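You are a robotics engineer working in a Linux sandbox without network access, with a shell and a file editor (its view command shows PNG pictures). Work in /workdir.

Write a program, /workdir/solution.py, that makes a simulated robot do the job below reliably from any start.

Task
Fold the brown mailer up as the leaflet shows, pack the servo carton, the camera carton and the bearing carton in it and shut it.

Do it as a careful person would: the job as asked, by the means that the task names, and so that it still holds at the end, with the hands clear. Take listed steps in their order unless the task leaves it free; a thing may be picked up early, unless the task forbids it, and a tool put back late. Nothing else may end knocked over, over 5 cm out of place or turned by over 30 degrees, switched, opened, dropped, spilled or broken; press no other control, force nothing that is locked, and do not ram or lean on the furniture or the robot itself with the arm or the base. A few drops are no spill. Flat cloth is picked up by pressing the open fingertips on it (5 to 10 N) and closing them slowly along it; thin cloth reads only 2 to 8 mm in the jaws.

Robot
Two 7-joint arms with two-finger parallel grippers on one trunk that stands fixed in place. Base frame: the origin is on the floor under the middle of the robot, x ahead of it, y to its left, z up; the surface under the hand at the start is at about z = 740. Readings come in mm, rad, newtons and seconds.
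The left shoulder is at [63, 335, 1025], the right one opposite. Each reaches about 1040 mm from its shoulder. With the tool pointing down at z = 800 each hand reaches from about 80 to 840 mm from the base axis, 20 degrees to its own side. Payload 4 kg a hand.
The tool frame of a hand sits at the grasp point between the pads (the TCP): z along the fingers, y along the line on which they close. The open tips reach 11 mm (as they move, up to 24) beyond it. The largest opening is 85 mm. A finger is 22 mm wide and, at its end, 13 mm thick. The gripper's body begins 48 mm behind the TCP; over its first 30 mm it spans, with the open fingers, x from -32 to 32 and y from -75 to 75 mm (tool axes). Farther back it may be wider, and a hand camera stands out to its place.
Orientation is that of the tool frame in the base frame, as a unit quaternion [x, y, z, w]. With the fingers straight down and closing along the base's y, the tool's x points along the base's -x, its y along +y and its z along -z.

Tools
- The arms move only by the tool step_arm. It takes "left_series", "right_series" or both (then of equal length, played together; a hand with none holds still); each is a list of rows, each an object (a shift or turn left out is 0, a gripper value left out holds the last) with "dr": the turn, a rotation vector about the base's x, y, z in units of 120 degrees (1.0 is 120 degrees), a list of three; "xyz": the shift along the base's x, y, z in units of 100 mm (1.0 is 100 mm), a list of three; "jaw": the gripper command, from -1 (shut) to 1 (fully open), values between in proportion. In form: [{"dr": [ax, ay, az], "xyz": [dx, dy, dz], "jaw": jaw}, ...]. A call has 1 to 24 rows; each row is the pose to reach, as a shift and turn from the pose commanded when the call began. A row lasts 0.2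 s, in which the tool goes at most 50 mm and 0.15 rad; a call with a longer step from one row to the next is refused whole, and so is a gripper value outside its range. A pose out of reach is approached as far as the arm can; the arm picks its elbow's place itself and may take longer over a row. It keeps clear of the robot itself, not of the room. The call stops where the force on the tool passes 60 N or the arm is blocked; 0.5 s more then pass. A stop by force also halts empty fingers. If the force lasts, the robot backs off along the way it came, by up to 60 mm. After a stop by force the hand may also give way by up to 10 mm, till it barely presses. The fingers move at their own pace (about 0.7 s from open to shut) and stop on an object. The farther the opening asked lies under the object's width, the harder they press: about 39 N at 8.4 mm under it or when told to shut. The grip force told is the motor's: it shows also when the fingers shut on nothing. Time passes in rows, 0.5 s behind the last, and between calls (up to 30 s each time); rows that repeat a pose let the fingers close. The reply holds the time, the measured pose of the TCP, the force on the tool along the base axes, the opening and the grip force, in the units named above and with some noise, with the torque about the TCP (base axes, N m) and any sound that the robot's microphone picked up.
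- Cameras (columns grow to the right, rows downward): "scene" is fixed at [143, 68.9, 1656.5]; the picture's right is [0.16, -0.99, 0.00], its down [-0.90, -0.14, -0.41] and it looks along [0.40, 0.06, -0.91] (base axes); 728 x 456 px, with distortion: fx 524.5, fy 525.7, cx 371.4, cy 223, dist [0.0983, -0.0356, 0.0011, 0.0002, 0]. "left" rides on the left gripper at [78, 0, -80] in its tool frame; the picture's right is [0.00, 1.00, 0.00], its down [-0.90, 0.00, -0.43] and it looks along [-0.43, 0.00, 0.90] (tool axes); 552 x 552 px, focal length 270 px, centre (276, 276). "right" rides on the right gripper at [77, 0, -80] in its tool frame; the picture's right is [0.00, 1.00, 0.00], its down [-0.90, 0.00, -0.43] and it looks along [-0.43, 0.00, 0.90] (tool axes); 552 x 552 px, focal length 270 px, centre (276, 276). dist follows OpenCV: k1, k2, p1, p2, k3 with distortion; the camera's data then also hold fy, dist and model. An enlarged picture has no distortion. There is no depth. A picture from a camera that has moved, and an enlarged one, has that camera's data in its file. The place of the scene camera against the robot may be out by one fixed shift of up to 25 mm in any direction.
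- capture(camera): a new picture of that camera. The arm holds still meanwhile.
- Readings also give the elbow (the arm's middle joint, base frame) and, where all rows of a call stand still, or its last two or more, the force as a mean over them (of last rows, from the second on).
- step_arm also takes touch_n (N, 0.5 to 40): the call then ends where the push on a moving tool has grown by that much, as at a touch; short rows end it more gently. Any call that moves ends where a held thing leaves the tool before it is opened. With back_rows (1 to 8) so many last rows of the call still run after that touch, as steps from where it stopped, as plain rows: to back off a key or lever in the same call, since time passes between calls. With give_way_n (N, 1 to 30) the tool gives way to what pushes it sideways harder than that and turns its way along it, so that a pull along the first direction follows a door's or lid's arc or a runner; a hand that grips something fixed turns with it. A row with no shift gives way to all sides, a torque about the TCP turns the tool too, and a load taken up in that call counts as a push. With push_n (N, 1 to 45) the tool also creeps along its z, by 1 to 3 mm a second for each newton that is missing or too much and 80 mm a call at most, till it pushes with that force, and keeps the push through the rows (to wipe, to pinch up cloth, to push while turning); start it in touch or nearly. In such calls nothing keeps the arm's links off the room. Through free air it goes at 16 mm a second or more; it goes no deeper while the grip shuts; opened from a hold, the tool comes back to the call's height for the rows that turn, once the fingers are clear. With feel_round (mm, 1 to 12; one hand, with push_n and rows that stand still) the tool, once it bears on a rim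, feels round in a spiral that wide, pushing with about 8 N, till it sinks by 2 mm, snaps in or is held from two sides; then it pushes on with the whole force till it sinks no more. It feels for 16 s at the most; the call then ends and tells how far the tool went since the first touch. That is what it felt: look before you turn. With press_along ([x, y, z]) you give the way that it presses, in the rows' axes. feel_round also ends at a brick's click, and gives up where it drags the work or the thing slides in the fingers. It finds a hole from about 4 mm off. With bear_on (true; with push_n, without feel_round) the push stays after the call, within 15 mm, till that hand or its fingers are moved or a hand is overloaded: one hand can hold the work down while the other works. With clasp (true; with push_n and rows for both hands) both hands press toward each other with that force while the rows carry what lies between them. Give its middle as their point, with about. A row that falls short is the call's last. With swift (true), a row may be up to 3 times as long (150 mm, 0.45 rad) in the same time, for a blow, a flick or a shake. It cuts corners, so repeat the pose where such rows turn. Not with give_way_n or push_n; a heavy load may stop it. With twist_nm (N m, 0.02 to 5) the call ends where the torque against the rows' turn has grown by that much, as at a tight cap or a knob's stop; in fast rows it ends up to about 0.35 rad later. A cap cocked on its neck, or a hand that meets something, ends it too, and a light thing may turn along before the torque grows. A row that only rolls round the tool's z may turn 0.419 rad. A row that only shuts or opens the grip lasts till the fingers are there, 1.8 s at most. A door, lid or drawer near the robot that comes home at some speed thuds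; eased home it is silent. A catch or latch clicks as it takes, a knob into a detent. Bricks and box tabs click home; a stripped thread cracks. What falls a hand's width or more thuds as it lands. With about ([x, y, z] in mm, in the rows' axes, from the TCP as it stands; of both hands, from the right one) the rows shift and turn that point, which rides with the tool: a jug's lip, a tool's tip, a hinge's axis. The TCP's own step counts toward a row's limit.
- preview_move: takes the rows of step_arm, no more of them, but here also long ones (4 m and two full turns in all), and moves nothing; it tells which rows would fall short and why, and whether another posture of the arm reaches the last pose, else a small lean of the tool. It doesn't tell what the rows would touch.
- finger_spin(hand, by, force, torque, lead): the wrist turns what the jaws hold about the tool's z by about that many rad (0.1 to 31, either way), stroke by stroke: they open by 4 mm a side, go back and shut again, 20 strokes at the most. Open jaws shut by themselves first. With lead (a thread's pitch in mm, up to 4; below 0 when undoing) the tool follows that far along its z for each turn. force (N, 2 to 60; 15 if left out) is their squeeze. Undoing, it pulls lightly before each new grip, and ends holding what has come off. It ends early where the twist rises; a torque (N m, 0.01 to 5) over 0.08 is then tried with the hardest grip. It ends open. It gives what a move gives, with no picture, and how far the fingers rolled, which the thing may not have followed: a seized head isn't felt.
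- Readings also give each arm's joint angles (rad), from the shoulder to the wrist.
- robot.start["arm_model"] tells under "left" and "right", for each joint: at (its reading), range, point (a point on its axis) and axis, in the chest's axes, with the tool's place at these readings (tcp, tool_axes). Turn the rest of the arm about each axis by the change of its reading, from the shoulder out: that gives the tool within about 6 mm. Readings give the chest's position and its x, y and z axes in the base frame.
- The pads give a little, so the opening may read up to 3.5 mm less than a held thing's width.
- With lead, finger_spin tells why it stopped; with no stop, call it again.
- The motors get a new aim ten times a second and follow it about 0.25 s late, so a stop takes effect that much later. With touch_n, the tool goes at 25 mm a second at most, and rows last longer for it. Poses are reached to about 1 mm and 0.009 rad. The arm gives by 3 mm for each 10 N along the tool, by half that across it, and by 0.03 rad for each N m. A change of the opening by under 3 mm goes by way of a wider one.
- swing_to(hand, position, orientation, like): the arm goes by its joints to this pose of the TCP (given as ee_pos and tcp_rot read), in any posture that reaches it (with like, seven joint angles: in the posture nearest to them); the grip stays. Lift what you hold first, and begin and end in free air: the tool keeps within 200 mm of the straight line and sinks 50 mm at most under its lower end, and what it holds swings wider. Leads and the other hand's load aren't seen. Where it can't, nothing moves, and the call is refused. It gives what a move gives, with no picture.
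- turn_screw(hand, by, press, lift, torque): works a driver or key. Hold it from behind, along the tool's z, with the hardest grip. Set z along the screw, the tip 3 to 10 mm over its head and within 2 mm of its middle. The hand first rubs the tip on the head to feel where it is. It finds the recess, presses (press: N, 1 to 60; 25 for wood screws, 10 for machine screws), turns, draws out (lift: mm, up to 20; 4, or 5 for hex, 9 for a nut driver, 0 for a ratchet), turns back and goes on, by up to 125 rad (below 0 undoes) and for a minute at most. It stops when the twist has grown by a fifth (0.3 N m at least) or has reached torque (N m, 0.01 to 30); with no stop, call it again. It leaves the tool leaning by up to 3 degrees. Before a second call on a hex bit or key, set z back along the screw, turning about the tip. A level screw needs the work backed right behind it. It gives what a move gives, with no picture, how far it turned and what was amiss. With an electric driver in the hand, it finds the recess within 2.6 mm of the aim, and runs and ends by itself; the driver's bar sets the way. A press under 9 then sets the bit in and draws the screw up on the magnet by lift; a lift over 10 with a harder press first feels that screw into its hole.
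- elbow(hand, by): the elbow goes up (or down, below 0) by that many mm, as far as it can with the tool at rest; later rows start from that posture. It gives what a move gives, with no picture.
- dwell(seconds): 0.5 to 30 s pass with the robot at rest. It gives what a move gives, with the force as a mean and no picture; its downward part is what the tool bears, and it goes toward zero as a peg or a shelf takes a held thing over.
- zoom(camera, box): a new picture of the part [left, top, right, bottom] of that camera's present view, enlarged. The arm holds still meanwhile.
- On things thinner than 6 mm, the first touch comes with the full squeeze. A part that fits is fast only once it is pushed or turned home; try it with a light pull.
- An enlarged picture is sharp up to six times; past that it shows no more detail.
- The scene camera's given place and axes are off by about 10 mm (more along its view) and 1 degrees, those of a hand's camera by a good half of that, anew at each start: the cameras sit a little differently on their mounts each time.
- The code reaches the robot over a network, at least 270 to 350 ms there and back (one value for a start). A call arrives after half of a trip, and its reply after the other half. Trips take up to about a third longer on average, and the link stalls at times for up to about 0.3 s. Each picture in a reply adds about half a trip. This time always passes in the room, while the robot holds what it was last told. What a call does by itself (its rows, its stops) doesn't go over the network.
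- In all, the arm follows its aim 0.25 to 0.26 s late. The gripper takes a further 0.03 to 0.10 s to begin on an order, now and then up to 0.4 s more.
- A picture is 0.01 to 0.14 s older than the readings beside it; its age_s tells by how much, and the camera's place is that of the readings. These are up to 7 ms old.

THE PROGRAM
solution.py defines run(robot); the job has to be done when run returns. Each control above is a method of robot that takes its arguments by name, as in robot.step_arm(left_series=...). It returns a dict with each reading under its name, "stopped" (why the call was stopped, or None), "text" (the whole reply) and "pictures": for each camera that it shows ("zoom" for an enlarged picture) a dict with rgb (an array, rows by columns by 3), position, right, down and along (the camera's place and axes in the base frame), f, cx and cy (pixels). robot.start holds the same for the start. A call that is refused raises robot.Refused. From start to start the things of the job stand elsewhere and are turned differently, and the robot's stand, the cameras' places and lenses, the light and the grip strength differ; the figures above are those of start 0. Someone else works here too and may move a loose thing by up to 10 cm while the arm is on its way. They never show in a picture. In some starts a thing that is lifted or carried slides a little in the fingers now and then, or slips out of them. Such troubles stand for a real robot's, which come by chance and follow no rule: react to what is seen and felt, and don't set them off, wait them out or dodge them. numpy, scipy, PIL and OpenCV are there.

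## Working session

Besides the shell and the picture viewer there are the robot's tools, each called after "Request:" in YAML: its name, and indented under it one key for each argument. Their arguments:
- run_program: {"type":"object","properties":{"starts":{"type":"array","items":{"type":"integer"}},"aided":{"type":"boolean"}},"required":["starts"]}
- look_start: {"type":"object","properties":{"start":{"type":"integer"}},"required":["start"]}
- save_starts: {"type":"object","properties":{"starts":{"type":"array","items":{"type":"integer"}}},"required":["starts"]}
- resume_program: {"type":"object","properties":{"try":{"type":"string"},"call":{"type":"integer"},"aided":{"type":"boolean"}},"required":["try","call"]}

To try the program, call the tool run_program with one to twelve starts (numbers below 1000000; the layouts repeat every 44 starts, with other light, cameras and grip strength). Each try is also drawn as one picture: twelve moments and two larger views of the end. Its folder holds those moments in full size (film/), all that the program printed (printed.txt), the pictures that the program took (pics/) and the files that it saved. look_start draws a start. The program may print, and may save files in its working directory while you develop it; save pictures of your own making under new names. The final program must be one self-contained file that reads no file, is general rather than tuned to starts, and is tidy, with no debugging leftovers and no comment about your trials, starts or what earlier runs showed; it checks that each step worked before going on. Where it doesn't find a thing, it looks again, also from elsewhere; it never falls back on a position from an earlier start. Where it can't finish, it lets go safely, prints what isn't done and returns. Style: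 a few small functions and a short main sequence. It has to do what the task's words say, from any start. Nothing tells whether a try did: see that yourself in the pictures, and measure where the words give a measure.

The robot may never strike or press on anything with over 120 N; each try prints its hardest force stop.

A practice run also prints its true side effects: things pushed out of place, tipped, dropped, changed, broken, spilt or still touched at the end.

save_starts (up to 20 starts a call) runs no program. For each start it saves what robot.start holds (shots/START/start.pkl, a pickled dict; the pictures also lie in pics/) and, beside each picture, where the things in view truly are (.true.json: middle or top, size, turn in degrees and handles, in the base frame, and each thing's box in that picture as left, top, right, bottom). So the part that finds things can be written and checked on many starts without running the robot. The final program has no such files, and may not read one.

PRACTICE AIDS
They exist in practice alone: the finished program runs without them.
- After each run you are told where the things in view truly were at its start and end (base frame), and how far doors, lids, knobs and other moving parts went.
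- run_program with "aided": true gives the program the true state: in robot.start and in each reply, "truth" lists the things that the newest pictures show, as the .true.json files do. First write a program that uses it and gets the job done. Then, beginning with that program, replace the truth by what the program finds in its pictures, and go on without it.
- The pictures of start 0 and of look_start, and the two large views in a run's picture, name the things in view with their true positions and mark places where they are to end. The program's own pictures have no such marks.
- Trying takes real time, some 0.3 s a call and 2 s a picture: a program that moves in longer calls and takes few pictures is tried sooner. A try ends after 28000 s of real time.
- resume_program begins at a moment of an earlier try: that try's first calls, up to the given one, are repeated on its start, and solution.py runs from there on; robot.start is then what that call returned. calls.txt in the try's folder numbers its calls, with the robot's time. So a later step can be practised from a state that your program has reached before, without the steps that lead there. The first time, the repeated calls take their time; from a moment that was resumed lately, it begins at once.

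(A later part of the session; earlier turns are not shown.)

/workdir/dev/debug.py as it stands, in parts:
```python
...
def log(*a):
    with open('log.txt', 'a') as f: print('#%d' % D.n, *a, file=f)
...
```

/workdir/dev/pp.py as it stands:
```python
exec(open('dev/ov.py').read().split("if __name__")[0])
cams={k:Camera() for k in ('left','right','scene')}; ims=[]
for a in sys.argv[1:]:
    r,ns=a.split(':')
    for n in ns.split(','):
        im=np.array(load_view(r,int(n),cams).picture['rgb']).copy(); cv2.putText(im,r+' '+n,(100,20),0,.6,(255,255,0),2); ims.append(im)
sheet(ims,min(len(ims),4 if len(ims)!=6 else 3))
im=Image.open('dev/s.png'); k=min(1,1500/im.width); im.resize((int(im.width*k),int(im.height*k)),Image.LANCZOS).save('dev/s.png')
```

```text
truly, at the end (base frame, mm): brown mailer middle [458.0, 210.0, 741.0], turned -78.0 degrees; servo carton middle [451.0, -154.0, 750.0], turned -170.0 degrees; brown mailer inside top [462.0, 211.0, 742.0], turned -78.0 degrees; camera carton middle [453.0, 159.0, 750.0], turned -167.0 degrees; bearing carton middle [441.0, 198.0, 758.0], turned 13.0 degrees; brown mailer left lid wing middle [498.0, 320.0, 852.0], turned to 0.2 degrees (shut 90.0, open 0.0); pin cap middle [360.0, 468.0, 752.0], turned 90.0 degrees; gear arm middle [360.0, 545.0, 757.0], turned -90.0 degrees; pin cap middle [295.0, 468.0, 752.0], turned 90.0 degrees; claw link middle [295.0, 545.0, 757.0], turned -90.0 degrees; parts board middle [410.0, 520.0, 747.0], turned -90.0 degrees; brown mailer left wall top middle [440.0, 293.0, 802.0], turned to 88.0 degrees (shut 90.0, open 0.0); gear cover middle [488.0, 478.0, 756.0], turned -90.0 degrees; right claw finger middle [482.0, 562.0, 764.0], turned -90.0 degrees; brown mailer tuck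 flap middle [526.0, 224.0, 927.0], turned to 1.5 degrees (shut 90.0, open 0.0); brown mailer left outer wall middle [440.0, 295.0, 772.0], turned to 89.5 degrees (shut 90.0, open 0.0)
truly, parts that move: brown mailer left inner wall turns from 90 (shut) to 0 (open) degrees: -0 at the start, -0 to 126.2 on the way, 91.3 at the end; brown mailer left wall top turns from 90 (shut) to 0 (open) degrees: -0 at the start, -3.5 to 88.7 on the way, 88 at the end; brown mailer left outer wall turns from 90 (shut) to 0 (open) degrees: -0 at the start, -0 to 90.5 on the way, 89.5 at the end; brown mailer left back ear turns from 90 (shut) to 0 (open) degrees: 0 at the start, -1 to 146.5 on the way, 89.4 at the end; brown mailer tuck flap turns from 90 (shut) to 0 (open) degrees: -0 at the start, -36.2 to 89.1 on the way, 1.5 at the end; brown mailer right lid wing turns from 90 (shut) to 0 (open) degrees: 0 at the start, 0 to 3.7 on the way, 1 at the end; brown mailer left front ear turns from 90 (shut) to 0 (open) degrees: -0 at the start, -8.5 to 147.2 on the way, 89.4 at the end; brown mailer right back ear turns from 90 (shut) to 0 (open) degrees: 0 at the start, -7.8 to 149.1 on the way, 89.4 at the end
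put_in: the camera carton is not in the fingers
put_in: the camera carton has fallen into the mailer
put_in: the bearing carton is not in the fingers
put_in: the bearing carton has fallen into the mailer
slide_aside: the mailer has been moved
slide_aside: the mailer has been moved
slide_aside: the mailer has been moved
slide_aside: the mailer has been moved
Not done: slide_aside, put_in, fold_wing, fold_tuck, fold_wing, shut, square_ends

start 11: the program ran to its end; ended at 1764 s after 830 calls; force stops 0; side effects: none; picture: runs/069_start11/film.png
truly, at the start (base frame, mm): brown mailer middle [430.0, 94.0, 741.0], turned 93.0 degrees; servo carton middle [550.0, -186.0, 750.0], turned 18.0 degrees; brown mailer inside top [426.0, 94.0, 742.0], turned 93.0 degrees; camera carton middle [359.0, -189.0, 748.0], turned -173.0 degrees; bearing carton middle [459.0, -183.0, 748.0], turned -26.0 degrees; blue lead middle [471.0, -415.0, 742.0]; blue plug middle [578.0, -385.0, 745.0], turned -90.0 degrees; blue plug middle [578.0, -445.0, 745.0], turned -90.0 degrees; brown mailer front wall middle [512.0, 98.0, 741.0], turned to 0.0 degrees (shut 90.0, open 0.0); brown mailer right outer wall middle [425.0, 211.0, 741.0], turned to -0.0 degrees (shut 90.0, open 0.0); red plug middle [579.0, -524.0, 746.0], turned -90.0 degrees; brown mailer right front ear middle [505.0, 204.0, 741.0], turned to -0.0 degrees (shut 90.0, open 0.0); brown mailer back wall middle [349.0, 90.0, 741.0], turned to 0.0 degrees (shut 90.0, open 0.0); brown mailer right wall top middle [423.0, 244.0, 741.0], turned to -0.0 degrees (shut 90.0, open 0.0); brown mailer right back ear middle [346.0, 196.0, 741.0], turned to 0.0 degrees (shut 90.0, open 0.0); brown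 mailer right inner wall middle [422.0, 276.0, 741.0], turned to -0.0 degrees (shut 90.0, open 0.0)
truly, at the end (base frame, mm): brown mailer middle [475.0, 137.0, 741.0], turned -79.0 degrees; camera carton middle [464.0, 81.0, 750.0], turned -166.0 degrees; claw link middle [395.0, 495.0, 757.0], turned -90.0 degrees; pin cap middle [395.0, 418.0, 752.0], turned 90.0 degrees; gear arm middle [460.0, 495.0, 757.0], turned -90.0 degrees; pin cap middle [460.0, 418.0, 752.0], turned 90.0 degrees; brown mailer right wall top middle [491.0, 54.0, 802.0], turned to 84.9 degrees (shut 90.0, open 0.0); brown mailer right front ear middle [461.0, 48.0, 771.0], turned to 89.4 degrees (shut 90.0, open 0.0); brown mailer right lid wing middle [486.0, 62.0, 789.0], turned to 94.0 degrees (shut 90.0, open 0.0); parts board middle [510.0, 470.0, 747.0], turned -90.0 degrees; brown mailer right outer wall middle [491.0, 51.0, 772.0], turned to 89.6 degrees (shut 90.0, open 0.0); brown mailer tuck flap middle [426.0, 128.0, 793.0], turned to 97.8 degrees (shut 90.0, open 0.0); brown mailer lid middle [476.0, 137.0, 811.0], turned to 78.4 degrees (shut 90.0, open 0.0); brown mailer front wall middle [422.0, 127.0, 771.0], turned to 85.9 degrees (shut 90.0, open 0.0); right claw finger middle [582.0, 512.0, 764.0], turned -90.0 degrees; brown mailer left wall top middle [459.0, 220.0, 802.0], turned to 82.5 degrees (shut 90.0, open 0.0)
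truly, parts that move: brown mailer front wall turns from 90 (shut) to 0 (open) degrees: 0 at the start, 0 to 145.6 on the way, 85.9 at the end; brown mailer right outer wall turns from 90 (shut) to 0 (open) degrees: -0 at the start, -3.9 to 90.6 on the way, 89.6 at the end; brown mailer right front ear turns from 90 (shut) to 0 (open) degrees: -0 at the start, -14.9 to 147.5 on the way, 89.4 at the end; brown mailer back wall turns from 90 (shut) to 0 (open) degrees: 0 at the start, -0.1 to 91.3 on the way, 91.3 at the end; brown mailer right wall top turns from 90 (shut) to 0 (open) degrees: -0 at the start, -2.9 to 89.2 on the way, 84.9 at the end; brown mailer right back ear turns from 90 (shut) to 0 (open) degrees: 0 at the start, -0.7 to 146.5 on the way, 89.5 at the end; brown mailer right inner wall turns from 90 (shut) to 0 (open) degrees: -0 at the start, -0 to 125.4 on the way, 94.4 at the end; brown mailer left inner wall turns from 90 (shut) to 0 (open) degrees: -0 at the start, -0 to 125.8 on the way, 96.8 at the end
put_in: the camera carton is not in the fingers
put_in: the camera carton has fallen into the mailer
put_in: the bearing carton is not in the fingers
put_in: the bearing carton is not in the fingers
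put_in: the mailer has been moved
shut: the lid crease stands at 79 degrees
shut: the lid crease stands at 79 degrees
shut: the lid crease stands at 79 degrees
shut: the lid crease stands at 79 degrees
Not done: shut, square_ends

start 12: the program ran to its end; ended at 1701 s after 809 calls; force stops 1, the hardest at 60 N; side effects: none; picture: runs/069_start12/film.png
truly, at the start (base frame, mm): brown mailer middle [393.0, 94.0, 741.0], turned -91.0 degrees; servo carton middle [287.0, -80.0, 750.0], turned 57.0 degrees; brown mailer inside top [397.0, 94.0, 742.0], turned -91.0 degrees; camera carton middle [632.0, -47.0, 748.0], turned 150.0 degrees; bearing carton middle [492.0, -105.0, 748.0], turned -174.0 degrees; brown mailer left back ear middle [475.0, 199.0, 741.0], turned to 0.0 degrees (shut 90.0, open 0.0); brown mailer left wall top middle [397.0, 245.0, 741.0], turned to -0.0 degrees (shut 90.0, open 0.0); brown mailer left inner wall middle [397.0, 277.0, 741.0], turned to -0.0 degrees (shut 90.0, open 0.0); brown mailer left lid wing middle [557.0, 190.0, 741.0], turned to 0.0 degrees (shut 90.0, open 0.0); brown mailer left outer wall middle [396.0, 212.0, 741.0], turned to -0.0 degrees (shut 90.0, open 0.0); brown mailer back wall middle [475.0, 93.0, 741.0], turned to -0.0 degrees (shut 90.0, open 0.0); brown mailer lid middle [555.0, 91.0, 741.0], turned to -0.0 degrees (shut 90.0, open 0.0); brown mailer left front ear middle [316.0, 203.0, 741.0], turned to -0.0 degrees (shut 90.0, open 0.0); leaflet middle [757.0, 253.0, 873.0], turned -91.0 degrees; brown mailer tuck flap middle [631.0, 89.0, 741.0], turned to -0.0 degrees (shut 90.0, open 0.0); brown mailer right inner wall middle [389.0, -88.0, 741.0], turned to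 -0.0 degrees (shut 90.0, open 0.0)
truly, at the end (base frame, mm): brown mailer middle [428.0, 349.0, 741.0], turned -88.0 degrees; servo carton middle [363.0, -20.0, 750.0], turned -59.0 degrees; brown mailer inside top [432.0, 349.0, 742.0], turned -88.0 degrees; camera carton middle [450.0, 303.0, 750.0], turned 92.0 degrees; bearing carton middle [410.0, 394.0, 750.0], turned -179.0 degrees; brown mailer tuck flap middle [491.0, 351.0, 928.0], turned to -0.6 degrees (shut 90.0, open 0.0); brown mailer left lid wing middle [483.0, 450.0, 852.0], turned to 0.0 degrees (shut 90.0, open 0.0); brown mailer left wall top middle [425.0, 433.0, 802.0], turned to 88.5 degrees (shut 90.0, open 0.0); brown mailer lid middle [486.0, 351.0, 851.0], turned to 0.9 degrees (shut 90.0, open 0.0); brown mailer left front ear middle [395.0, 432.0, 771.0], turned to 89.4 degrees (shut 90.0, open 0.0); brown mailer left outer wall middle [425.0, 436.0, 772.0], turned to 89.5 degrees (shut 90.0, open 0.0); brown mailer left inner wall middle [425.0, 430.0, 772.0], turned to 90.9 degrees (shut 90.0, open 0.0); pin cap middle [360.0, 518.0, 752.0], turned 90.0 degrees; brown mailer front wall middle [375.0, 347.0, 771.0], turned to 87.2 degrees (shut 90.0, open 0.0); pin cap middle [295.0, 518.0, 752.0], turned 90.0 degrees; gear arm middle [360.0, 595.0, 757.0], turned -90.0 degrees
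truly, parts that move: brown mailer left back ear turns from 90 (shut) to 0 (open) degrees: 0 at the start, -0.9 to 150.9 on the way, 89.4 at the end; brown mailer left wall top turns from 90 (shut) to 0 (open) degrees: -0 at the start, -3 to 89.2 on the way, 88.5 at the end; brown mailer left inner wall turns from 90 (shut) to 0 (open) degrees: -0 at the start, -0 to 126.7 on the way, 90.9 at the end; brown mailer left lid wing turns from 90 (shut) to 0 (open) degrees: 0 at the start, 0 to 0.1 on the way, 0 at the end; brown mailer left outer wall turns from 90 (shut) to 0 (open) degrees: -0 at the start, -0.1 to 90.5 on the way, 89.5 at the end; brown mailer back wall turns from 90 (shut) to 0 (open) degrees: -0 at the start, -0.1 to 92.4 on the way, 85.8 at the end; brown mailer lid turns from 90 (shut) to 0 (open) degrees: -0 at the start, -0 to 13.4 on the way, 0.9 at the end; brown mailer left front ear turns from 90 (shut) to 0 (open) degrees: -0 at the start, -21.6 to 145.1 on the way, 89.4 at the end
raise_front: the front crease stands at 4 degrees
put_in: the camera carton is not in the fingers
put_in: the mailer has been moved
put_in: the mailer has been moved
put_in: the bearing carton is not in the fingers
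put_in: the bearing carton is not in the fingers
put_in: the mailer has been moved
put_in: the servo carton is not in the fingers
put_in: the servo carton is not in the fingers
put_in: the mailer has been moved
put_in: the right hand falls short of its aim
Not done: put_in, fold_wing, fold_tuck, fold_wing, shut, square_ends

start 13: the program ran to its end; ended at 1837 s after 853 calls; force stops 0; side effects: none; picture: runs/069_start13/film.png
truly, at the start (base frame, mm): brown mailer middle [377.0, 102.0, 741.0], turned -96.0 degrees; servo carton middle [315.0, -152.0, 750.0], turned -42.0 degrees; brown mailer inside top [381.0, 102.0, 742.0], turned -96.0 degrees; camera carton middle [420.0, -191.0, 748.0], turned 140.0 degrees; bearing carton middle [536.0, -194.0, 748.0], turned 143.0 degrees; brown mailer left lid wing middle [548.0, 185.0, 741.0], turned to 0.0 degrees (shut 90.0, open 0.0); brown mailer left back ear middle [467.0, 200.0, 741.0], turned to 0.0 degrees (shut 90.0, open 0.0); brown mailer lid middle [538.0, 86.0, 741.0], turned to -0.0 degrees (shut 90.0, open 0.0); brown mailer back wall middle [458.0, 94.0, 741.0], turned to -0.0 degrees (shut 90.0, open 0.0); brown mailer tuck flap middle [614.0, 78.0, 741.0], turned to -0.0 degrees (shut 90.0, open 0.0); brown mailer left outer wall middle [389.0, 219.0, 741.0], turned to -0.0 degrees (shut 90.0, open 0.0); brown mailer left wall top middle [392.0, 252.0, 741.0], turned to -0.0 degrees (shut 90.0, open 0.0); brown mailer right lid wing middle [528.0, -13.0, 741.0], turned to 0.0 degrees (shut 90.0, open 0.0); leaflet middle [793.0, 161.0, 873.0], turned -85.0 degrees; brown mailer left inner wall middle [395.0, 284.0, 741.0], turned to -0.0 degrees (shut 90.0, open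 0.0); brown mailer right back ear middle [446.0, -12.0, 741.0], turned to 0.0 degrees (shut 90.0, open 0.0)
truly, at the end (base frame, mm): brown mailer middle [456.0, 146.0, 741.0], turned -79.0 degrees; claw link middle [345.0, 495.0, 757.0], turned -90.0 degrees; gear arm middle [410.0, 495.0, 757.0], turned -90.0 degrees; pin cap middle [345.0, 418.0, 752.0], turned 90.0 degrees; pin cap middle [410.0, 418.0, 752.0], turned 90.0 degrees; brown mailer right wall top middle [472.0, 64.0, 802.0], turned to 79.7 degrees (shut 90.0, open 0.0); parts board middle [460.0, 470.0, 747.0], turned -90.0 degrees; brown mailer right front ear middle [444.0, 58.0, 770.0], turned to 89.5 degrees (shut 90.0, open 0.0); right claw finger middle [532.0, 512.0, 764.0], turned -90.0 degrees; brown mailer right outer wall middle [473.0, 61.0, 772.0], turned to 89.6 degrees (shut 90.0, open 0.0); brown mailer right lid wing middle [471.0, 71.0, 778.0], turned to 91.5 degrees (shut 90.0, open 0.0); gear cover middle [538.0, 428.0, 756.0], turned -90.0 degrees; brown mailer right inner wall middle [472.0, 67.0, 773.0], turned to 99.6 degrees (shut 90.0, open 0.0); brown mailer left wall top middle [439.0, 229.0, 802.0], turned to 85.6 degrees (shut 90.0, open 0.0); brown mailer lid middle [456.0, 146.0, 800.0], turned to 91.0 degrees (shut 90.0, open 0.0); brown mailer front wall middle [405.0, 136.0, 771.0], turned to 89.3 degrees (shut 90.0, open 0.0)
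truly, parts that move: brown mailer left lid wing turns from 90 (shut) to 0 (open) degrees: 0 at the start, 0 to 163.7 on the way, 91.5 at the end; brown mailer left back ear turns from 90 (shut) to 0 (open) degrees: 0 at the start, -0.9 to 149.4 on the way, 90 at the end; brown mailer lid turns from 90 (shut) to 0 (open) degrees: -0 at the start, -1 to 91.3 on the way, 91 at the end; brown mailer back wall turns from 90 (shut) to 0 (open) degrees: -0 at the start, -0 to 92.4 on the way, 91.1 at the end; brown mailer tuck flap turns from 90 (shut) to 0 (open) degrees: -0 at the start, -36.9 to 116.6 on the way, 88.6 at the end; brown mailer left outer wall turns from 90 (shut) to 0 (open) degrees: -0 at the start, -0 to 90.5 on the way, 89.6 at the end; brown mailer left wall top turns from 90 (shut) to 0 (open) degrees: -0 at the start, -3.3 to 87.8 on the way, 85.6 at the end; brown mailer right lid wing turns from 90 (shut) to 0 (open) degrees: 0 at the start, -0.6 to 163.5 on the way, 91.5 at the end
put_in: the camera carton is not in the fingers
put_in: the mailer has been moved
put_in: the mailer has been moved
put_in: the bearing carton is not in the fingers
put_in: the bearing carton is not in the fingers
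put_in: the servo carton is not in the fingers
put_in: the servo carton is not in the fingers
put_in: the right hand falls short of its aim
The mailer is folded, packed and shut.

start 15: the program ran to its end; ended at 1072 s after 472 calls; force stops 0; side effects: none; picture: runs/069_start15/film.png
truly, at the start (base frame, mm): brown mailer middle [545.0, 145.0, 741.0], turned -24.0 degrees; servo carton middle [550.0, -118.0, 750.0], turned -84.0 degrees; brown mailer inside top [546.0, 149.0, 742.0], turned -24.0 degrees; camera carton middle [618.0, -88.0, 748.0], turned -5.0 degrees; bearing carton middle [673.0, -157.0, 748.0], turned -165.0 degrees; brown mailer left back ear middle [480.0, 262.0, 741.0], turned to 0.0 degrees (shut 90.0, open 0.0); brown mailer left outer wall middle [437.0, 194.0, 741.0], turned to -0.0 degrees (shut 90.0, open 0.0); brown mailer back wall middle [578.0, 220.0, 741.0], turned to -0.0 degrees (shut 90.0, open 0.0); brown mailer left wall top middle [407.0, 207.0, 741.0], turned to -0.0 degrees (shut 90.0, open 0.0); brown mailer left lid wing middle [521.0, 334.0, 741.0], turned to 0.0 degrees (shut 90.0, open 0.0); brown mailer left inner wall middle [378.0, 221.0, 741.0], turned to -0.0 degrees (shut 90.0, open 0.0); brown mailer left front ear middle [414.0, 117.0, 741.0], turned to -0.0 degrees (shut 90.0, open 0.0); brown mailer lid middle [611.0, 293.0, 741.0], turned to -0.0 degrees (shut 90.0, open 0.0); blue plug middle [578.0, -335.0, 745.0], turned -90.0 degrees; brown mailer front wall middle [511.0, 71.0, 741.0], turned to 0.0 degrees (shut 90.0, open 0.0); blue lead middle [471.0, -365.0, 742.0]
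truly, at the end (base frame, mm): 
truly, parts that move: brown mailer left back ear turns from 90 (shut) to 0 (open) degrees: 0 at the start, -1.1 to 144.1 on the way, 89.4 at the end; brown mailer left outer wall turns from 90 (shut) to 0 (open) degrees: -0 at the start, -0.1 to 90.5 on the way, 89.5 at the end; brown mailer back wall turns from 90 (shut) to 0 (open) degrees: -0 at the start, -0.1 to 91.4 on the way, 84.3 at the end; brown mailer left wall top turns from 90 (shut) to 0 (open) degrees: -0 at the start, -3.5 to 84.5 on the way, 82.4 at the end; brown mailer left lid wing turns from 90 (shut) to 0 (open) degrees: 0 at the start, 0 to 0.1 on the way, 0 at the end; brown mailer left inner wall turns from 90 (shut) to 0 (open) degrees: -0 at the start, -0 to 125.7 on the way, 96.9 at the end; brown mailer left front ear turns from 90 (shut) to 0 (open) degrees: -0 at the start, -14.9 to 147 on the way, 89.4 at the end; brown mailer lid turns from 90 (shut) to 0 (open) degrees: -0 at the start, -0 to 37.6 on the way, 16.9 at the end
put_in: the camera carton is not in the fingers
put_in: the mailer has been moved
put_in: the mailer has been moved
put_in: the right hand falls short of its aim
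Not done: put_in, slide_aside, put_in, slide_aside, put_in, fold_wing, fold_tuck, fold_wing, shut, square_ends

start 16: the program ran to its end; ended at 954 s after 451 calls; force stops 0; side effects: none; picture: runs/069_start16/film.png
truly, at the start (base frame, mm): brown mailer middle [404.0, 81.0, 741.0], turned -103.0 degrees; servo carton middle [379.0, -197.0, 750.0], turned -92.0 degrees; brown mailer inside top [408.0, 80.0, 742.0], turned -103.0 degrees; camera carton middle [460.0, -168.0, 748.0], turned 91.0 degrees; bearing carton middle [558.0, -230.0, 748.0], turned -104.0 degrees; brown mailer left outer wall middle [431.0, 195.0, 741.0], turned to -0.0 degrees (shut 90.0, open 0.0); brown mailer left wall top middle [439.0, 227.0, 741.0], turned to -0.0 degrees (shut 90.0, open 0.0); brown mailer left back ear middle [507.0, 166.0, 741.0], turned to 0.0 degrees (shut 90.0, open 0.0); brown mailer left front ear middle [351.0, 203.0, 741.0], turned to -0.0 degrees (shut 90.0, open 0.0); brown mailer left inner wall middle [447.0, 259.0, 741.0], turned to -0.0 degrees (shut 90.0, open 0.0); brown mailer back wall middle [483.0, 62.0, 741.0], turned to -0.0 degrees (shut 90.0, open 0.0); brown mailer front wall middle [325.0, 100.0, 741.0], turned to 0.0 degrees (shut 90.0, open 0.0); blue plug middle [529.0, -435.0, 745.0], turned -90.0 degrees; brown mailer left lid wing middle [585.0, 140.0, 741.0], turned to 0.0 degrees (shut 90.0, open 0.0); brown mailer lid middle [561.0, 43.0, 741.0], turned to -0.0 degrees (shut 90.0, open 0.0); blue lead middle [421.0, -465.0, 742.0]
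truly, at the end (base frame, mm): brown mailer middle [537.0, 266.0, 741.0], turned 159.0 degrees; servo carton middle [379.0, -197.0, 750.0], turned -92.0 degrees; brown mailer inside top [535.0, 263.0, 742.0], turned 159.0 degrees; camera carton middle [479.0, -36.0, 748.0], turned 98.0 degrees; bearing carton middle [558.0, -230.0, 748.0], turned -104.0 degrees; claw link middle [345.0, 445.0, 757.0], turned -90.0 degrees; gear arm middle [410.0, 445.0, 757.0], turned -90.0 degrees; brown mailer right lid wing middle [424.0, 249.0, 852.0], turned to 1.4 degrees (shut 90.0, open 0.0); pin cap middle [345.0, 368.0, 752.0], turned 90.0 degrees; pin cap middle [410.0, 368.0, 752.0], turned 90.0 degrees; brown mailer right wall top middle [457.0, 296.0, 802.0], turned to 88.2 degrees (shut 90.0, open 0.0); parts board middle [460.0, 420.0, 747.0], turned -90.0 degrees; brown mailer tuck flap middle [518.0, 216.0, 928.0], turned to 0.6 degrees (shut 90.0, open 0.0); brown mailer right front ear middle [468.0, 325.0, 771.0], turned to 89.4 degrees (shut 90.0, open 0.0); right claw finger middle [532.0, 462.0, 764.0], turned -90.0 degrees; brown mailer right outer wall middle [455.0, 297.0, 772.0], turned to 89.5 degrees (shut 90.0, open 0.0)
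truly, parts that move: brown mailer left outer wall turns from 90 (shut) to 0 (open) degrees: -0 at the start, -0.1 to 90.5 on the way, 89.5 at the end; brown mailer left wall top turns from 90 (shut) to 0 (open) degrees: -0 at the start, -3.8 to 86.3 on the way, 85.4 at the end; brown mailer left back ear turns from 90 (shut) to 0 (open) degrees: 0 at the start, -1 to 143.1 on the way, 89.4 at the end; brown mailer left front ear turns from 90 (shut) to 0 (open) degrees: -0 at the start, -11.3 to 149.7 on the way, 89.4 at the end; brown mailer left inner wall turns from 90 (shut) to 0 (open) degrees: -0 at the start, -0 to 125.6 on the way, 93.9 at the end; brown mailer back wall turns from 90 (shut) to 0 (open) degrees: -0 at the start, -0.1 to 92.2 on the way, 84 at the end; brown mailer front wall turns from 90 (shut) to 0 (open) degrees: 0 at the start, 0 to 143.8 on the way, 86 at the end; brown mailer left lid wing turns from 90 (shut) to 0 (open) degrees: 0 at the start, 0 to 24.9 on the way, 9.6 at the end
put_in: the camera carton is not in the fingers
put_in: the mailer has been moved
put_in: the mailer has been moved
put_in: the right hand falls short of its aim
Not done: put_in, slide_aside, put_in, slide_aside, put_in, fold_wing, fold_tuck, fold_wing, shut, square_ends

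start 17: the program ran to its end; ended at 1387 s after 635 calls; force stops 0; side effects: none; picture: runs/069_start17/film.png
truly, at the start (base frame, mm): brown mailer middle [463.0, 261.0, 741.0], turned -83.0 degrees; servo carton middle [377.0, -72.0, 750.0], turned 135.0 degrees; brown mailer inside top [467.0, 261.0, 742.0], turned -83.0 degrees; camera carton middle [499.0, -35.0, 748.0], turned 110.0 degrees; bearing carton middle [393.0, 57.0, 748.0], turned -73.0 degrees; pin cap middle [460.0, 518.0, 752.0], turned 90.0 degrees; gear cover middle [588.0, 528.0, 756.0], turned -90.0 degrees; brown mailer right inner wall middle [484.0, 79.0, 741.0], turned to -0.0 degrees (shut 90.0, open 0.0); brown mailer left inner wall middle [442.0, 442.0, 741.0], turned to -0.0 degrees (shut 90.0, open 0.0); pin cap middle [395.0, 518.0, 752.0], turned 90.0 degrees; brown mailer left wall top middle [446.0, 410.0, 741.0], turned to -0.0 degrees (shut 90.0, open 0.0); gear arm middle [460.0, 595.0, 757.0], turned -90.0 degrees; parts board middle [510.0, 570.0, 747.0], turned -90.0 degrees; brown mailer left back ear middle [530.0, 376.0, 741.0], turned to 0.0 degrees (shut 90.0, open 0.0); brown mailer right wall top middle [480.0, 111.0, 741.0], turned to -0.0 degrees (shut 90.0, open 0.0); brown mailer right front ear middle [396.0, 146.0, 741.0], turned to -0.0 degrees (shut 90.0, open 0.0)
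truly, at the end (base frame, mm): brown mailer middle [507.0, 189.0, 741.0], turned -83.0 degrees; pin cap middle [395.0, 518.0, 752.0], turned 90.0 degrees; pin cap middle [460.0, 518.0, 752.0], turned 90.0 degrees; gear arm middle [460.0, 595.0, 757.0], turned -90.0 degrees; brown mailer left wall top middle [497.0, 273.0, 802.0], turned to 86.2 degrees (shut 90.0, open 0.0); parts board middle [510.0, 570.0, 747.0], turned -90.0 degrees; brown mailer right wall top middle [518.0, 106.0, 802.0], turned to 84.1 degrees (shut 90.0, open 0.0); brown mailer left front ear middle [469.0, 270.0, 769.0], turned to 89.5 degrees (shut 90.0, open 0.0); brown mailer left outer wall middle [497.0, 276.0, 772.0], turned to 89.5 degrees (shut 90.0, open 0.0); brown mailer left inner wall middle [498.0, 270.0, 773.0], turned to 93.1 degrees (shut 90.0, open 0.0); brown mailer right front ear middle [490.0, 102.0, 769.0], turned to 89.5 degrees (shut 90.0, open 0.0); brown mailer left lid wing middle [503.0, 266.0, 778.0], turned to 92.9 degrees (shut 90.0, open 0.0); gear cover middle [588.0, 528.0, 756.0], turned -90.0 degrees; brown mailer right outer wall middle [518.0, 103.0, 772.0], turned to 89.6 degrees (shut 90.0, open 0.0); brown mailer right inner wall middle [517.0, 109.0, 773.0], turned to 95.2 degrees (shut 90.0, open 0.0); brown mailer right lid wing middle [521.0, 115.0, 778.0], turned to 93.4 degrees (shut 90.0, open 0.0)
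truly, parts that move: brown mailer right inner wall turns from 90 (shut) to 0 (open) degrees: -0 at the start, -0 to 127.6 on the way, 95.2 at the end; brown mailer left inner wall turns from 90 (shut) to 0 (open) degrees: -0 at the start, -0 to 125 on the way, 93.1 at the end; brown mailer left wall top turns from 90 (shut) to 0 (open) degrees: -0 at the start, -2.9 to 86.8 on the way, 86.2 at the end; brown mailer left back ear turns from 90 (shut) to 0 (open) degrees: 0 at the start, -1.2 to 140.2 on the way, 90 at the end; brown mailer right wall top turns from 90 (shut) to 0 (open) degrees: -0 at the start, -3 to 88.9 on the way, 84.1 at the end; brown mailer right front ear turns from 90 (shut) to 0 (open) degrees: -0 at the start, -18.5 to 149.9 on the way, 89.5 at the end; brown mailer left front ear turns from 90 (shut) to 0 (open) degrees: -0 at the start, -18.5 to 144.7 on the way, 89.5 at the end; brown mailer left outer wall turns from 90 (shut) to 0 (open) degrees: -0 at the start, -0.1 to 90.5 on the way, 89.5 at the end
shut: the lid crease stands at 47 degrees
The mailer is folded, packed and shut.
```

```bash
cd /workdir; cat > dev/L <<'E'
#!/bin/bash
# L RUN_start FROMSTEP [regex to drop]
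awk -v p="STEP $2 " 'index($0,p){f=1} f' /workdir/runs/$1/log.txt | grep -vE "${3:-  fit|held-stop}" | sed -E 's/\[ *-?[0-9]+\.( +-?[0-9]+\.){6} *\]//g; s/ +/ /g; s/\[ /[/g; s/\(.in., array\(//; s/ t=.*//' | cut -c1-${W:-150}
E
chmod +x dev/L; for s in 2 9 7 16; do echo == $s; dev/L 069_start$s 16 | head -22; done
```

```text
== 2
#369 STEP 16 put_in right camera 22 -10 2.5
#375 carton camera [371. -132. 19.5] err [0. -2. 0.5] [-152.3, -249.8, 8. ]), 0)
#377 carton camera [370. -132. 19.5] err [-1. -2. 0.5] [-152.3, -249.8, 8. ]), 0)
#384 DROP camera 20
#389 FAILED the camera carton is not in the fingers [-18 220 142] F[-1 -1 1] [-16 -11 84] F[0 -1 0] 
#401 carton camera None err None [-16.2, -23.1, 10. ]), 0)
#404 carton camera [470.5 125. 13.5] err [13.5 5. -2.5] [-16.2, -23.1, 10. ]), 0)
#404 FAILED the camera carton has fallen into the mailer [-19 220 140] F[1 0 0] [-157 -216 281] F[0 0 0] 
#415 carton camera [456.5 120. 16.5] err [-0.5 0. 0.5] [-16.2, -23.1, 10. ]), 0)
#415 STEP 17 slide_aside right camera -1 0 -14
#424 carton camera [461. 95.5 12.8] err [0. -1.5 0.8] [-17. , -46.5, 10. ]), 0)
#424 STEP 18 put_in right bearing -14 14 2.5
#427 carton bearing [521.5 -152. 7.5] err [-0.5 -2. 0.5] [-8.7, -300.8, 8. ]), 0)
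#429 carton bearing [521. -152. 6.8] err [-1. -2. -0.2] [-8.7, -300.8, 8. ]), 0)
#447 carton bearing [450.5 156. 12. ] err [-1.5 0. 0. ] [-13.6, 13.1, 10. ]), 0)
#447 STEP 19 slide_aside right bearing 1 -5 -8
#458 FAILED the mailer has been moved [-16 180 136] F[0 -1 0] [63 -63 250] F[0 1 -1] 
#487 FAILED the mailer has been moved [-26 296 280] F[-1 0 0] [63 -62 248] F[-1 -1 0] 
#515 FAILED the mailer has been moved [-26 311 280] F[0 0 0] [60 -49 251] F[0 0 0] 
#543 FAILED the mailer has been moved [-27 302 279] F[0 0 0] [61 -60 251] F[0 0 0] 
#549 END
== 9
#391 STEP 16 put_in right camera 22 -10 2.5
#396 carton camera [546. -132. 7.5] err [0. 1. 0.5] [6.1, -298. , 8. ]), 0)
#398 carton camera [546. -132. 7.5] err [0. 1. 0.5] [6.1, -298. , 8. ]), 0)
#406 DROP camera 0
#411 FAILED the camera carton is not in the fingers [-18 222 138] F[0 0 -1] [-14 -11 86] F[0 -1 1] 
#423 carton camera None err None [-15.1, 1.4, 10. ]), 0)
#426 carton camera [465. 159. 9.8] err [7. 5. -3.2] [-15.1, 1.4, 10. ]), 0)
#426 FAILED the camera carton has fallen into the mailer [-18 218 143] F[0 0 0] [-164 -226 281] F[1 1 0] 
#436 carton camera [457.5 156. 12.8] err [-0.5 2. -0.2] [-15.1, 1.4, 10. ]), 0)
#436 STEP 17 slide_aside right camera -1 0 -14
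#445 carton camera [466.5 113.5 12.8] err [-0.5 2.5 -0.2] [-14.1, -47.1, 10. ]), 0)
#445 STEP 18 put_in right bearing -14 14 2.5
#448 carton bearing [670. -38. 10.5] err [-1. 2. -0.5] [154. , -237.2, 8. ]), 0)
#450 carton bearing [669.5 -38.5 10.5] err [-1.5 1.5 -0.5] [154. , -237.2, 8. ]), 0)
#457 DROP bearing 20
#462 FAILED the bearing carton is not in the fingers [-24 216 140] F[0 1 0] [-13 16 86] F[0 0 1] 
#474 carton bearing None err None [-19. , -12.3, 20. ]), 36)
#477 carton bearing [469. 146. 51.] err [14. 2. 39.] [-19. , -12.3, 20. ]), 36)
#477 FAILED the bearing carton has fallen into the mailer [-19 221 139] F[0 0 0] [-155 -236 284] F[0 0 1] 
#487 carton bearing [454. 146.5 12.8] err [-1. 2.5 0.8] [-19. , -12.3, 20. ]), 36)
#487 STEP 19 slide_aside right bearing 1 -5 -8
#497 FAILED the mailer has been moved [-20 160 140] F[1 1 0] [58 -81 250] F[0 0 -1] 
== 7
#386 STEP 16 put_in right camera 22 -10 2.5
#391 carton camera [590.5 -134. 6. ] err [1.5 0. 0. ] [62.9, -300.6, 8. ]), 0)
#393 carton camera [590. -134. 5.2] err [1. 0. -0.8] [62.9, -300.6, 8. ]), 0)
#400 DROP camera 0
#401 HEARD heard: thud
#405 FAILED the camera carton is not in the fingers [-19 219 140] F[-1 0 0] [-16 -11 85] F[-1 0 0] 
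#417 carton camera None err None [-15.3, 0.2, 10. ]), 0)
#420 carton camera [463. 148. 61.5] err [13. 4. -38.5] [-15.3, 0.2, 10. ]), 0)
#420 FAILED the camera carton has fallen into the mailer [-19 219 141] F[0 0 0] [-158 -218 280] F[1 0 0] 
#431 carton camera [453. 144.5 9. ] err [3. 0.5 -1. ] [-15.3, 0.2, 10. ]), 0)
#431 STEP 17 slide_aside right camera -1 0 -14
#440 carton camera [463.5 100. 12. ] err [3.5 0. 0. ] [-14.9, -45.9, 10. ]), 0)
#440 STEP 18 put_in right bearing -14 14 2.5
#444 carton bearing [589. 469. 93.8] err [-64. 469. -10.2] [153.1, -183.9, 8. ]), 0)
#446 FAILED the right hand falls short of its aim [-22 219 140] F[0 1 0] [163 6 91] F[0 0 0] 
#460 FAILED the right hand falls short of its aim [-20 222 140] F[0 0 0] [125 134 133] F[0 1 2] 
#474 FAILED the right hand falls short of its aim [-21 220 139] F[-1 0 0] [126 138 132] F[0 0 1] 
#488 FAILED the right hand falls short of its aim [-21 219 140] F[0 1 0] [126 138 132] F[-1 1 0] 
#497 END
== 16
#359 STEP 16 put_in right camera 22 -10 2.5
#365 carton camera [470. -195. 3.8] err [0. 1. -0.2] [-58.9, -296.2, 8. ]), 0)
#367 carton camera [469.5 -194.5 4.5] err [-0.5 1.5 0.5] [-58.9, -296.2, 8. ]), 0)
#374 DROP camera 140
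#379 FAILED the camera carton is not in the fingers [-18 220 139] F[0 -1 0] [-14 -13 84] F[0 0 -1] 
#391 carton camera [478.5 -34.5 7.5] err [-0.5 0.5 -0.5] [-16.6, -140.6, 8. ]), 0)
#394 carton camera [478.5 -34.5 8.2] err [-0.5 0.5 0.2] [-16.6, -140.6, 8. ]), 0)
#396 carton camera [478.5 -34. 8.2] err [-0.5 1. 0.2] [-16.6, -140.6, 8. ]), 0)
#407 FAILED the mailer has been moved [7 135 141] F[0 0 1] [125 -62 83] F[0 0 0] 
#433 FAILED the mailer has been moved [-176 -212 281] F[0 0 0] [180 -182 100] F[0 0 0] 
#444 FAILED the right hand falls short of its aim [-176 -213 280] F[0 0 0] [57 -80 135] F[0 0 0] 
#451 END
```

```bash
cd /workdir; for s in 5 11 12; do echo == $s; dev/L 069_start$s 16 '  fit|held-stop|PEEK|HEARD' | sed -E 's/ err \[.*\] \[/ true [/; s/ F\[.*//' | awk '/STEP 21/{exit} 1' | cut -c1-90; done; dev/J 069_start7 440 446;  python3 dev/pp.py 069_7:444 069_5:$(grep -E 'carton servo' runs/069_start5/log.txt | tail -1 | sed -E 's/#([0-9]+).*/\1/') 069_11:$(grep -E 'carton servo' runs/069_start11/log.txt | tail -1 | sed -E 's/#([0-9]+).*/\1/') 069_9:487
```

```text
== 5
#377 STEP 16 put_in right camera 22 -10 2.5
#382 carton camera [681. -44.5 9. ] true [156.6, -259. , 8. ]), 0)
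#384 carton camera [681. -44.5 9. ] true [156.6, -259. , 8. ]), 0)
#391 DROP camera 50
#396 FAILED the camera carton is not in the fingers [-19 220 144]
#408 carton camera None err None [-14.5, -52.6, 10. ]), 0)
#411 carton camera [495. 150.5 49.5] true [-14.5, -52.6, 10. ]), 0)
#411 FAILED the camera carton has fallen into the mailer [-21 219 139]
#422 carton camera [485.5 137. 5.2] true [-14.5, -52.6, 10. ]), 0)
#422 STEP 17 slide_aside right camera -1 0 -14
#422 STEP 18 put_in right bearing -14 14 2.5
#427 carton bearing [345.5 -29.5 121.5] true [-174.2, -204.3, 8. ]), 0)
#429 carton bearing [345.5 -29.5 121.5] true [-174.2, -204.3, 8. ]), 0)
#447 carton bearing [477. 206. 7.5] true [-15.3, 15. , 10. ]), 0)
#447 STEP 19 slide_aside right bearing 1 -5 -8
#457 carton bearing [475. 237.5 18.8] true [-11.6, 54.1, 10. ]), 0)
#457 STEP 20 put_in right servo 4 4.5 10.5
#460 carton servo [281. 36.5 43.5] true [-232.4, -122.9, 10. ]), 0)
#462 carton servo [280.5 36. 43.5] true [-232.4, -122.9, 10. ]), 0)
#469 DROP servo 110
#474 FAILED the servo carton is not in the fingers [-21 220 141]
#486 carton servo [489.5 79. 3.8] true [-18.6, -110.6, 10. ]), 0)
#488 carton servo [489.5 79.5 6. ] true [-18.6, -110.6, 10. ]), 0)
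#490 carton servo [489. 79. 5.2] true [-18.6, -110.6, 10. ]), 0)
#494 FAILED the servo carton is not in the fingers [-22 219 138]
#514 carton servo [489.5 73.5 5.2] true [-17.6, -109.9, 10. ]), 0)
#516 carton servo [490. 72.5 183. ] true [-17.6, -109.9, 10. ]), 0)
#532 carton servo [365.5 -27. 119.2] true [-94.7, -268.4, 10. ]), 0)
#534 carton servo [366. -25.5 120. ] true [-94.7, -268.4, 10. ]), 0)
#544 FAILED the mailer has been moved [-4 167 143]
#573 carton servo [369. -24. 120.] true [-151.3, -199.9, 10. ]), 0)
#575 carton servo [369. -24. 120.8] true [-151.3, -199.9, 10. ]), 0)
#594 carton servo [493. 200.5 9.8] true [2.7, 4.7, 13. ]), 0)
== 11
#353 STEP 16 put_in right camera 22 -10 2.5
#358 carton camera [360. -189. 6.8] true [-158.8, -312. , 8. ]), 0)
#360 carton camera [359. -189. 12.] true [-158.8, -312. , 8. ]), 0)
#367 DROP camera 75
#372 FAILED the camera carton is not in the fingers [-18 219 139]
#384 carton camera None err None [-22.2, -38. , 10. ]), 180)
#387 carton camera [454.5 103.5 22.5] true [-22.2, -38. , 10. ]), 180)
#387 FAILED the camera carton has fallen into the mailer [-21 220 141]
#398 carton camera [453. 102.5 14.2] true [-22.2, -38. , 10. ]), 180)
#398 STEP 17 slide_aside right camera -1 0 -14
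#407 carton camera [451.5 95.5 8.2] true [-22.3, -45.1, 10. ]), 180)
#407 STEP 18 put_in right bearing -14 14 2.5
#410 carton bearing [459.5 -183. 153.8] true [-59.1, -321.7, 8. ]), 0)
#412 carton bearing [459.5 -182.5 153. ] true [-59.1, -321.7, 8. ]), 0)
#419 DROP bearing 140
#424 FAILED the bearing carton is not in the fingers [-19 219 141]
#436 carton bearing None err None [-13.8, -138.5, 8. ]), 0)
#439 carton bearing [476. 4.5 9.8] true [-13.8, -138.5, 8. ]), 0)
#441 carton bearing [475. 5. 9.] true [-13.8, -138.5, 8. ]), 0)
#443 carton bearing [466.5 11. 100.5] true [-10.9, -137.7, 8. ]), 0)
#449 FAILED the bearing carton is not in the fingers [-18 221 139]
#463 carton bearing [480. 2.5 12. ] true [-25.4, -141.2, 8. ]), 0)
#465 carton bearing [480. 3. 12.] true [-35. , -134.1, 8. ]), 0)
#467 carton bearing [427.5 -22.5 12.8] true [-94.3, -139.1, 8. ]), 0)
#471 carton bearing [426. -21. 13.5] true [-106.8, -191.6, 8. ]), 0)
#474 carton bearing [425.5 -21. 12.8] true [-106.8, -191.6, 8. ]), 0)
#486 carton bearing [357. -104.5 22.5] true [-205.2, -235.9, 8. ]), 0)
#488 carton bearing [356.5 -104.5 22.5] true [-205.2, -235.9, 8. ]), 0)
#498 FAILED the mailer has been moved [45 155 142]
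#527 carton bearing [357. -103. 22.5] true [-157.4, -221.1, 8. ]), 0)
#529 carton bearing [356.5 -103.5 21.8] true [-157.4, -221.1, 8. ]), 0)
#547 carton bearing [450. 155.5 22.5] true [-12. , 15.8, 10. ]), 0)
#547 STEP 19 slide_aside right bearing 1 -5 -8
#556 carton bearing [443. 193.5 6.8] true [-12.1, 54.1, 10. ]), 0)
#556 STEP 20 put_in right servo 4 4.5 10.5
#559 carton servo [550.5 -186. 18. ] true [8.8, -339.7, 10. ]), 0)
#561 carton servo [550.5 -186. 17.2] true [8.8, -339.7, 10. ]), 0)
#579 carton servo [468.5 150. 12. ] true [4.5, 6.1, 13. ]), 0)
== 12
#413 STEP 16 put_in right camera 22 -10 2.5
#418 carton camera [660.5 -73. 8.2] true [125. , -291.1, 8. ]), 0)
#420 carton camera [660.5 -72.5 12. ] true [125. , -291.1, 8. ]), 0)
#427 DROP camera 140
#432 FAILED the camera carton is not in the fingers [-20 220 140]
#444 carton camera None err None [-18. , -138.9, 8. ]), 0)
#447 carton camera [495.5 55. 24.8] true [-18. , -138.9, 8. ]), 0)
#450 carton camera [495. 54.5 25.5] true [-18. , -138.9, 8. ]), 0)
#452 carton camera [495. 54.5 25.5] true [-18. , -138.9, 8. ]), 0)
#463 FAILED the mailer has been moved [14 106 141]
#487 FAILED the mailer has been moved [-88 72 281]
#511 carton camera [495. 54.5 25.5] true [-16.7, -140. , 8. ]), 0)
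#513 carton camera [495. 54.5 25.5] true [-16.7, -140. , 8. ]), 0)
#527 carton camera [360. 20. 35.2] true [-150.8, -161.8, 8. ]), 0)
#529 carton camera [359.5 20. 34.5] true [-150.8, -161.8, 8. ]), 0)
#548 carton camera [512.5 192.5 8.2] true [21. , -9.6, 10. ]), 0)
#548 STEP 17 slide_aside right camera -1 0 -14
#557 carton camera [517. 156.5 7.5] true [20.7, -44.9, 10. ]), 0)
#557 STEP 18 put_in right bearing -14 14 2.5
#560 carton bearing [515.5 -114.5 11.2] true [-12.3, -313.8, 8. ]), 0)
#562 carton bearing [515. -114.5 11.2] true [-12.3, -313.8, 8. ]), 0)
#569 DROP bearing 95
#574 FAILED the bearing carton is not in the fingers [-18 215 140]
#586 carton bearing [489.5 82. 183. ] true [-15.1, -115. , 8. ]), 180)
#588 carton bearing [488.5 82.5 8.2] true [-15.1, -115. , 8. ]), 180)
#590 carton bearing [489. 82. 7.5] true [-15.1, -115. , 8. ]), 180)
#594 FAILED the bearing carton is not in the fingers [-19 221 140]
#614 carton bearing [491.5 78. 9. ] true [-14.9, -107. , 8. ]), 180)
#616 carton bearing [491.5 77.5 10.5] true [-16.8, -106.7, 8. ]), 180)
#630 carton bearing [359. -19. 120.8] true [-133.1, -235.8, 8. ]), 180)
#632 carton bearing [358.5 -19. 120.8] true [-133.1, -235.8, 8. ]), 180)
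#642 FAILED the mailer has been moved [12 184 141]
#671 carton bearing [360. -19.5 121.5] true [-158.9, -196.8, 8. ]), 180)
#673 carton bearing [359. -18.5 120.8] true [-158.9, -196.8, 8. ]), 180)
#691 carton bearing [472. 210.5 9.8] true [-15. , 15.2, 10. ]), 180)
#691 STEP 19 slide_aside right bearing 1 -5 -8
#700 carton bearing [469. 246. 8.2] true [-15.2, 49.6, 10. ]), 180)
#700 STEP 20 put_in right servo 4 4.5 10.5
#703 carton servo [263.5 -89.5 35.2] true [-263.7, -252.8, 10. ]), 0)
#705 carton servo [263.5 -89.5 35.2] true [-263.7, -252.8, 10. ]), 0)
#712 DROP servo 140
#717 FAILED the servo carton is not in the fingers [-19 219 139]
#729 carton servo [490. 55. 9.8] true [-17.8, -140.9, 10. ]), 0)
#731 carton servo [491.5 56. 8.2] true [-17.8, -140.9, 10. ]), 0)
#733 carton servo [491.5 56. 8.2] true [-17.2, -148. , 10. ]), 0)
#737 FAILED the servo carton is not in the fingers [-20 221 140]
#750 carton servo [490.5 68. 3.8] true [-15.1, -134.2, 10. ]), 0)
#752 carton servo [490.5 68. 3.8] true [-15.1, -134.2, 10. ]), 0)
#754 carton servo [490.5 68. 183. ] true [-15.1, -134.2, 10. ]), 0)
#769 carton servo [363. -20. 121.5] true [-45.6, -272. , 10. ]), 0)
#771 carton servo [363. -20. 121.5] true [-45.6, -272. , 10. ]), 0)
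#781 FAILED the mailer has been moved [-12 -66 139]
#801 FAILED the right hand falls short of its aim [55 -125 280]
#809 END
#441 | [-22 219 140] F[0 0 0] | [-21 -250 241] F[-1 0 -1] 
#442 | swing | [-22 219 140] F[1 0 0] | [-21 -250 241] F[0 0 0] 
#443 | [-22 219 140] F[0 0 0] | [153 -185 91] F[0 0 1] 
#445 | [-22 220 140] F[0 1 0] | [164 -3 91] F[0 0 0] 
#446 | [-22 219 140] F[0 1 0] | [163 6 91] F[0 0 0] 
```

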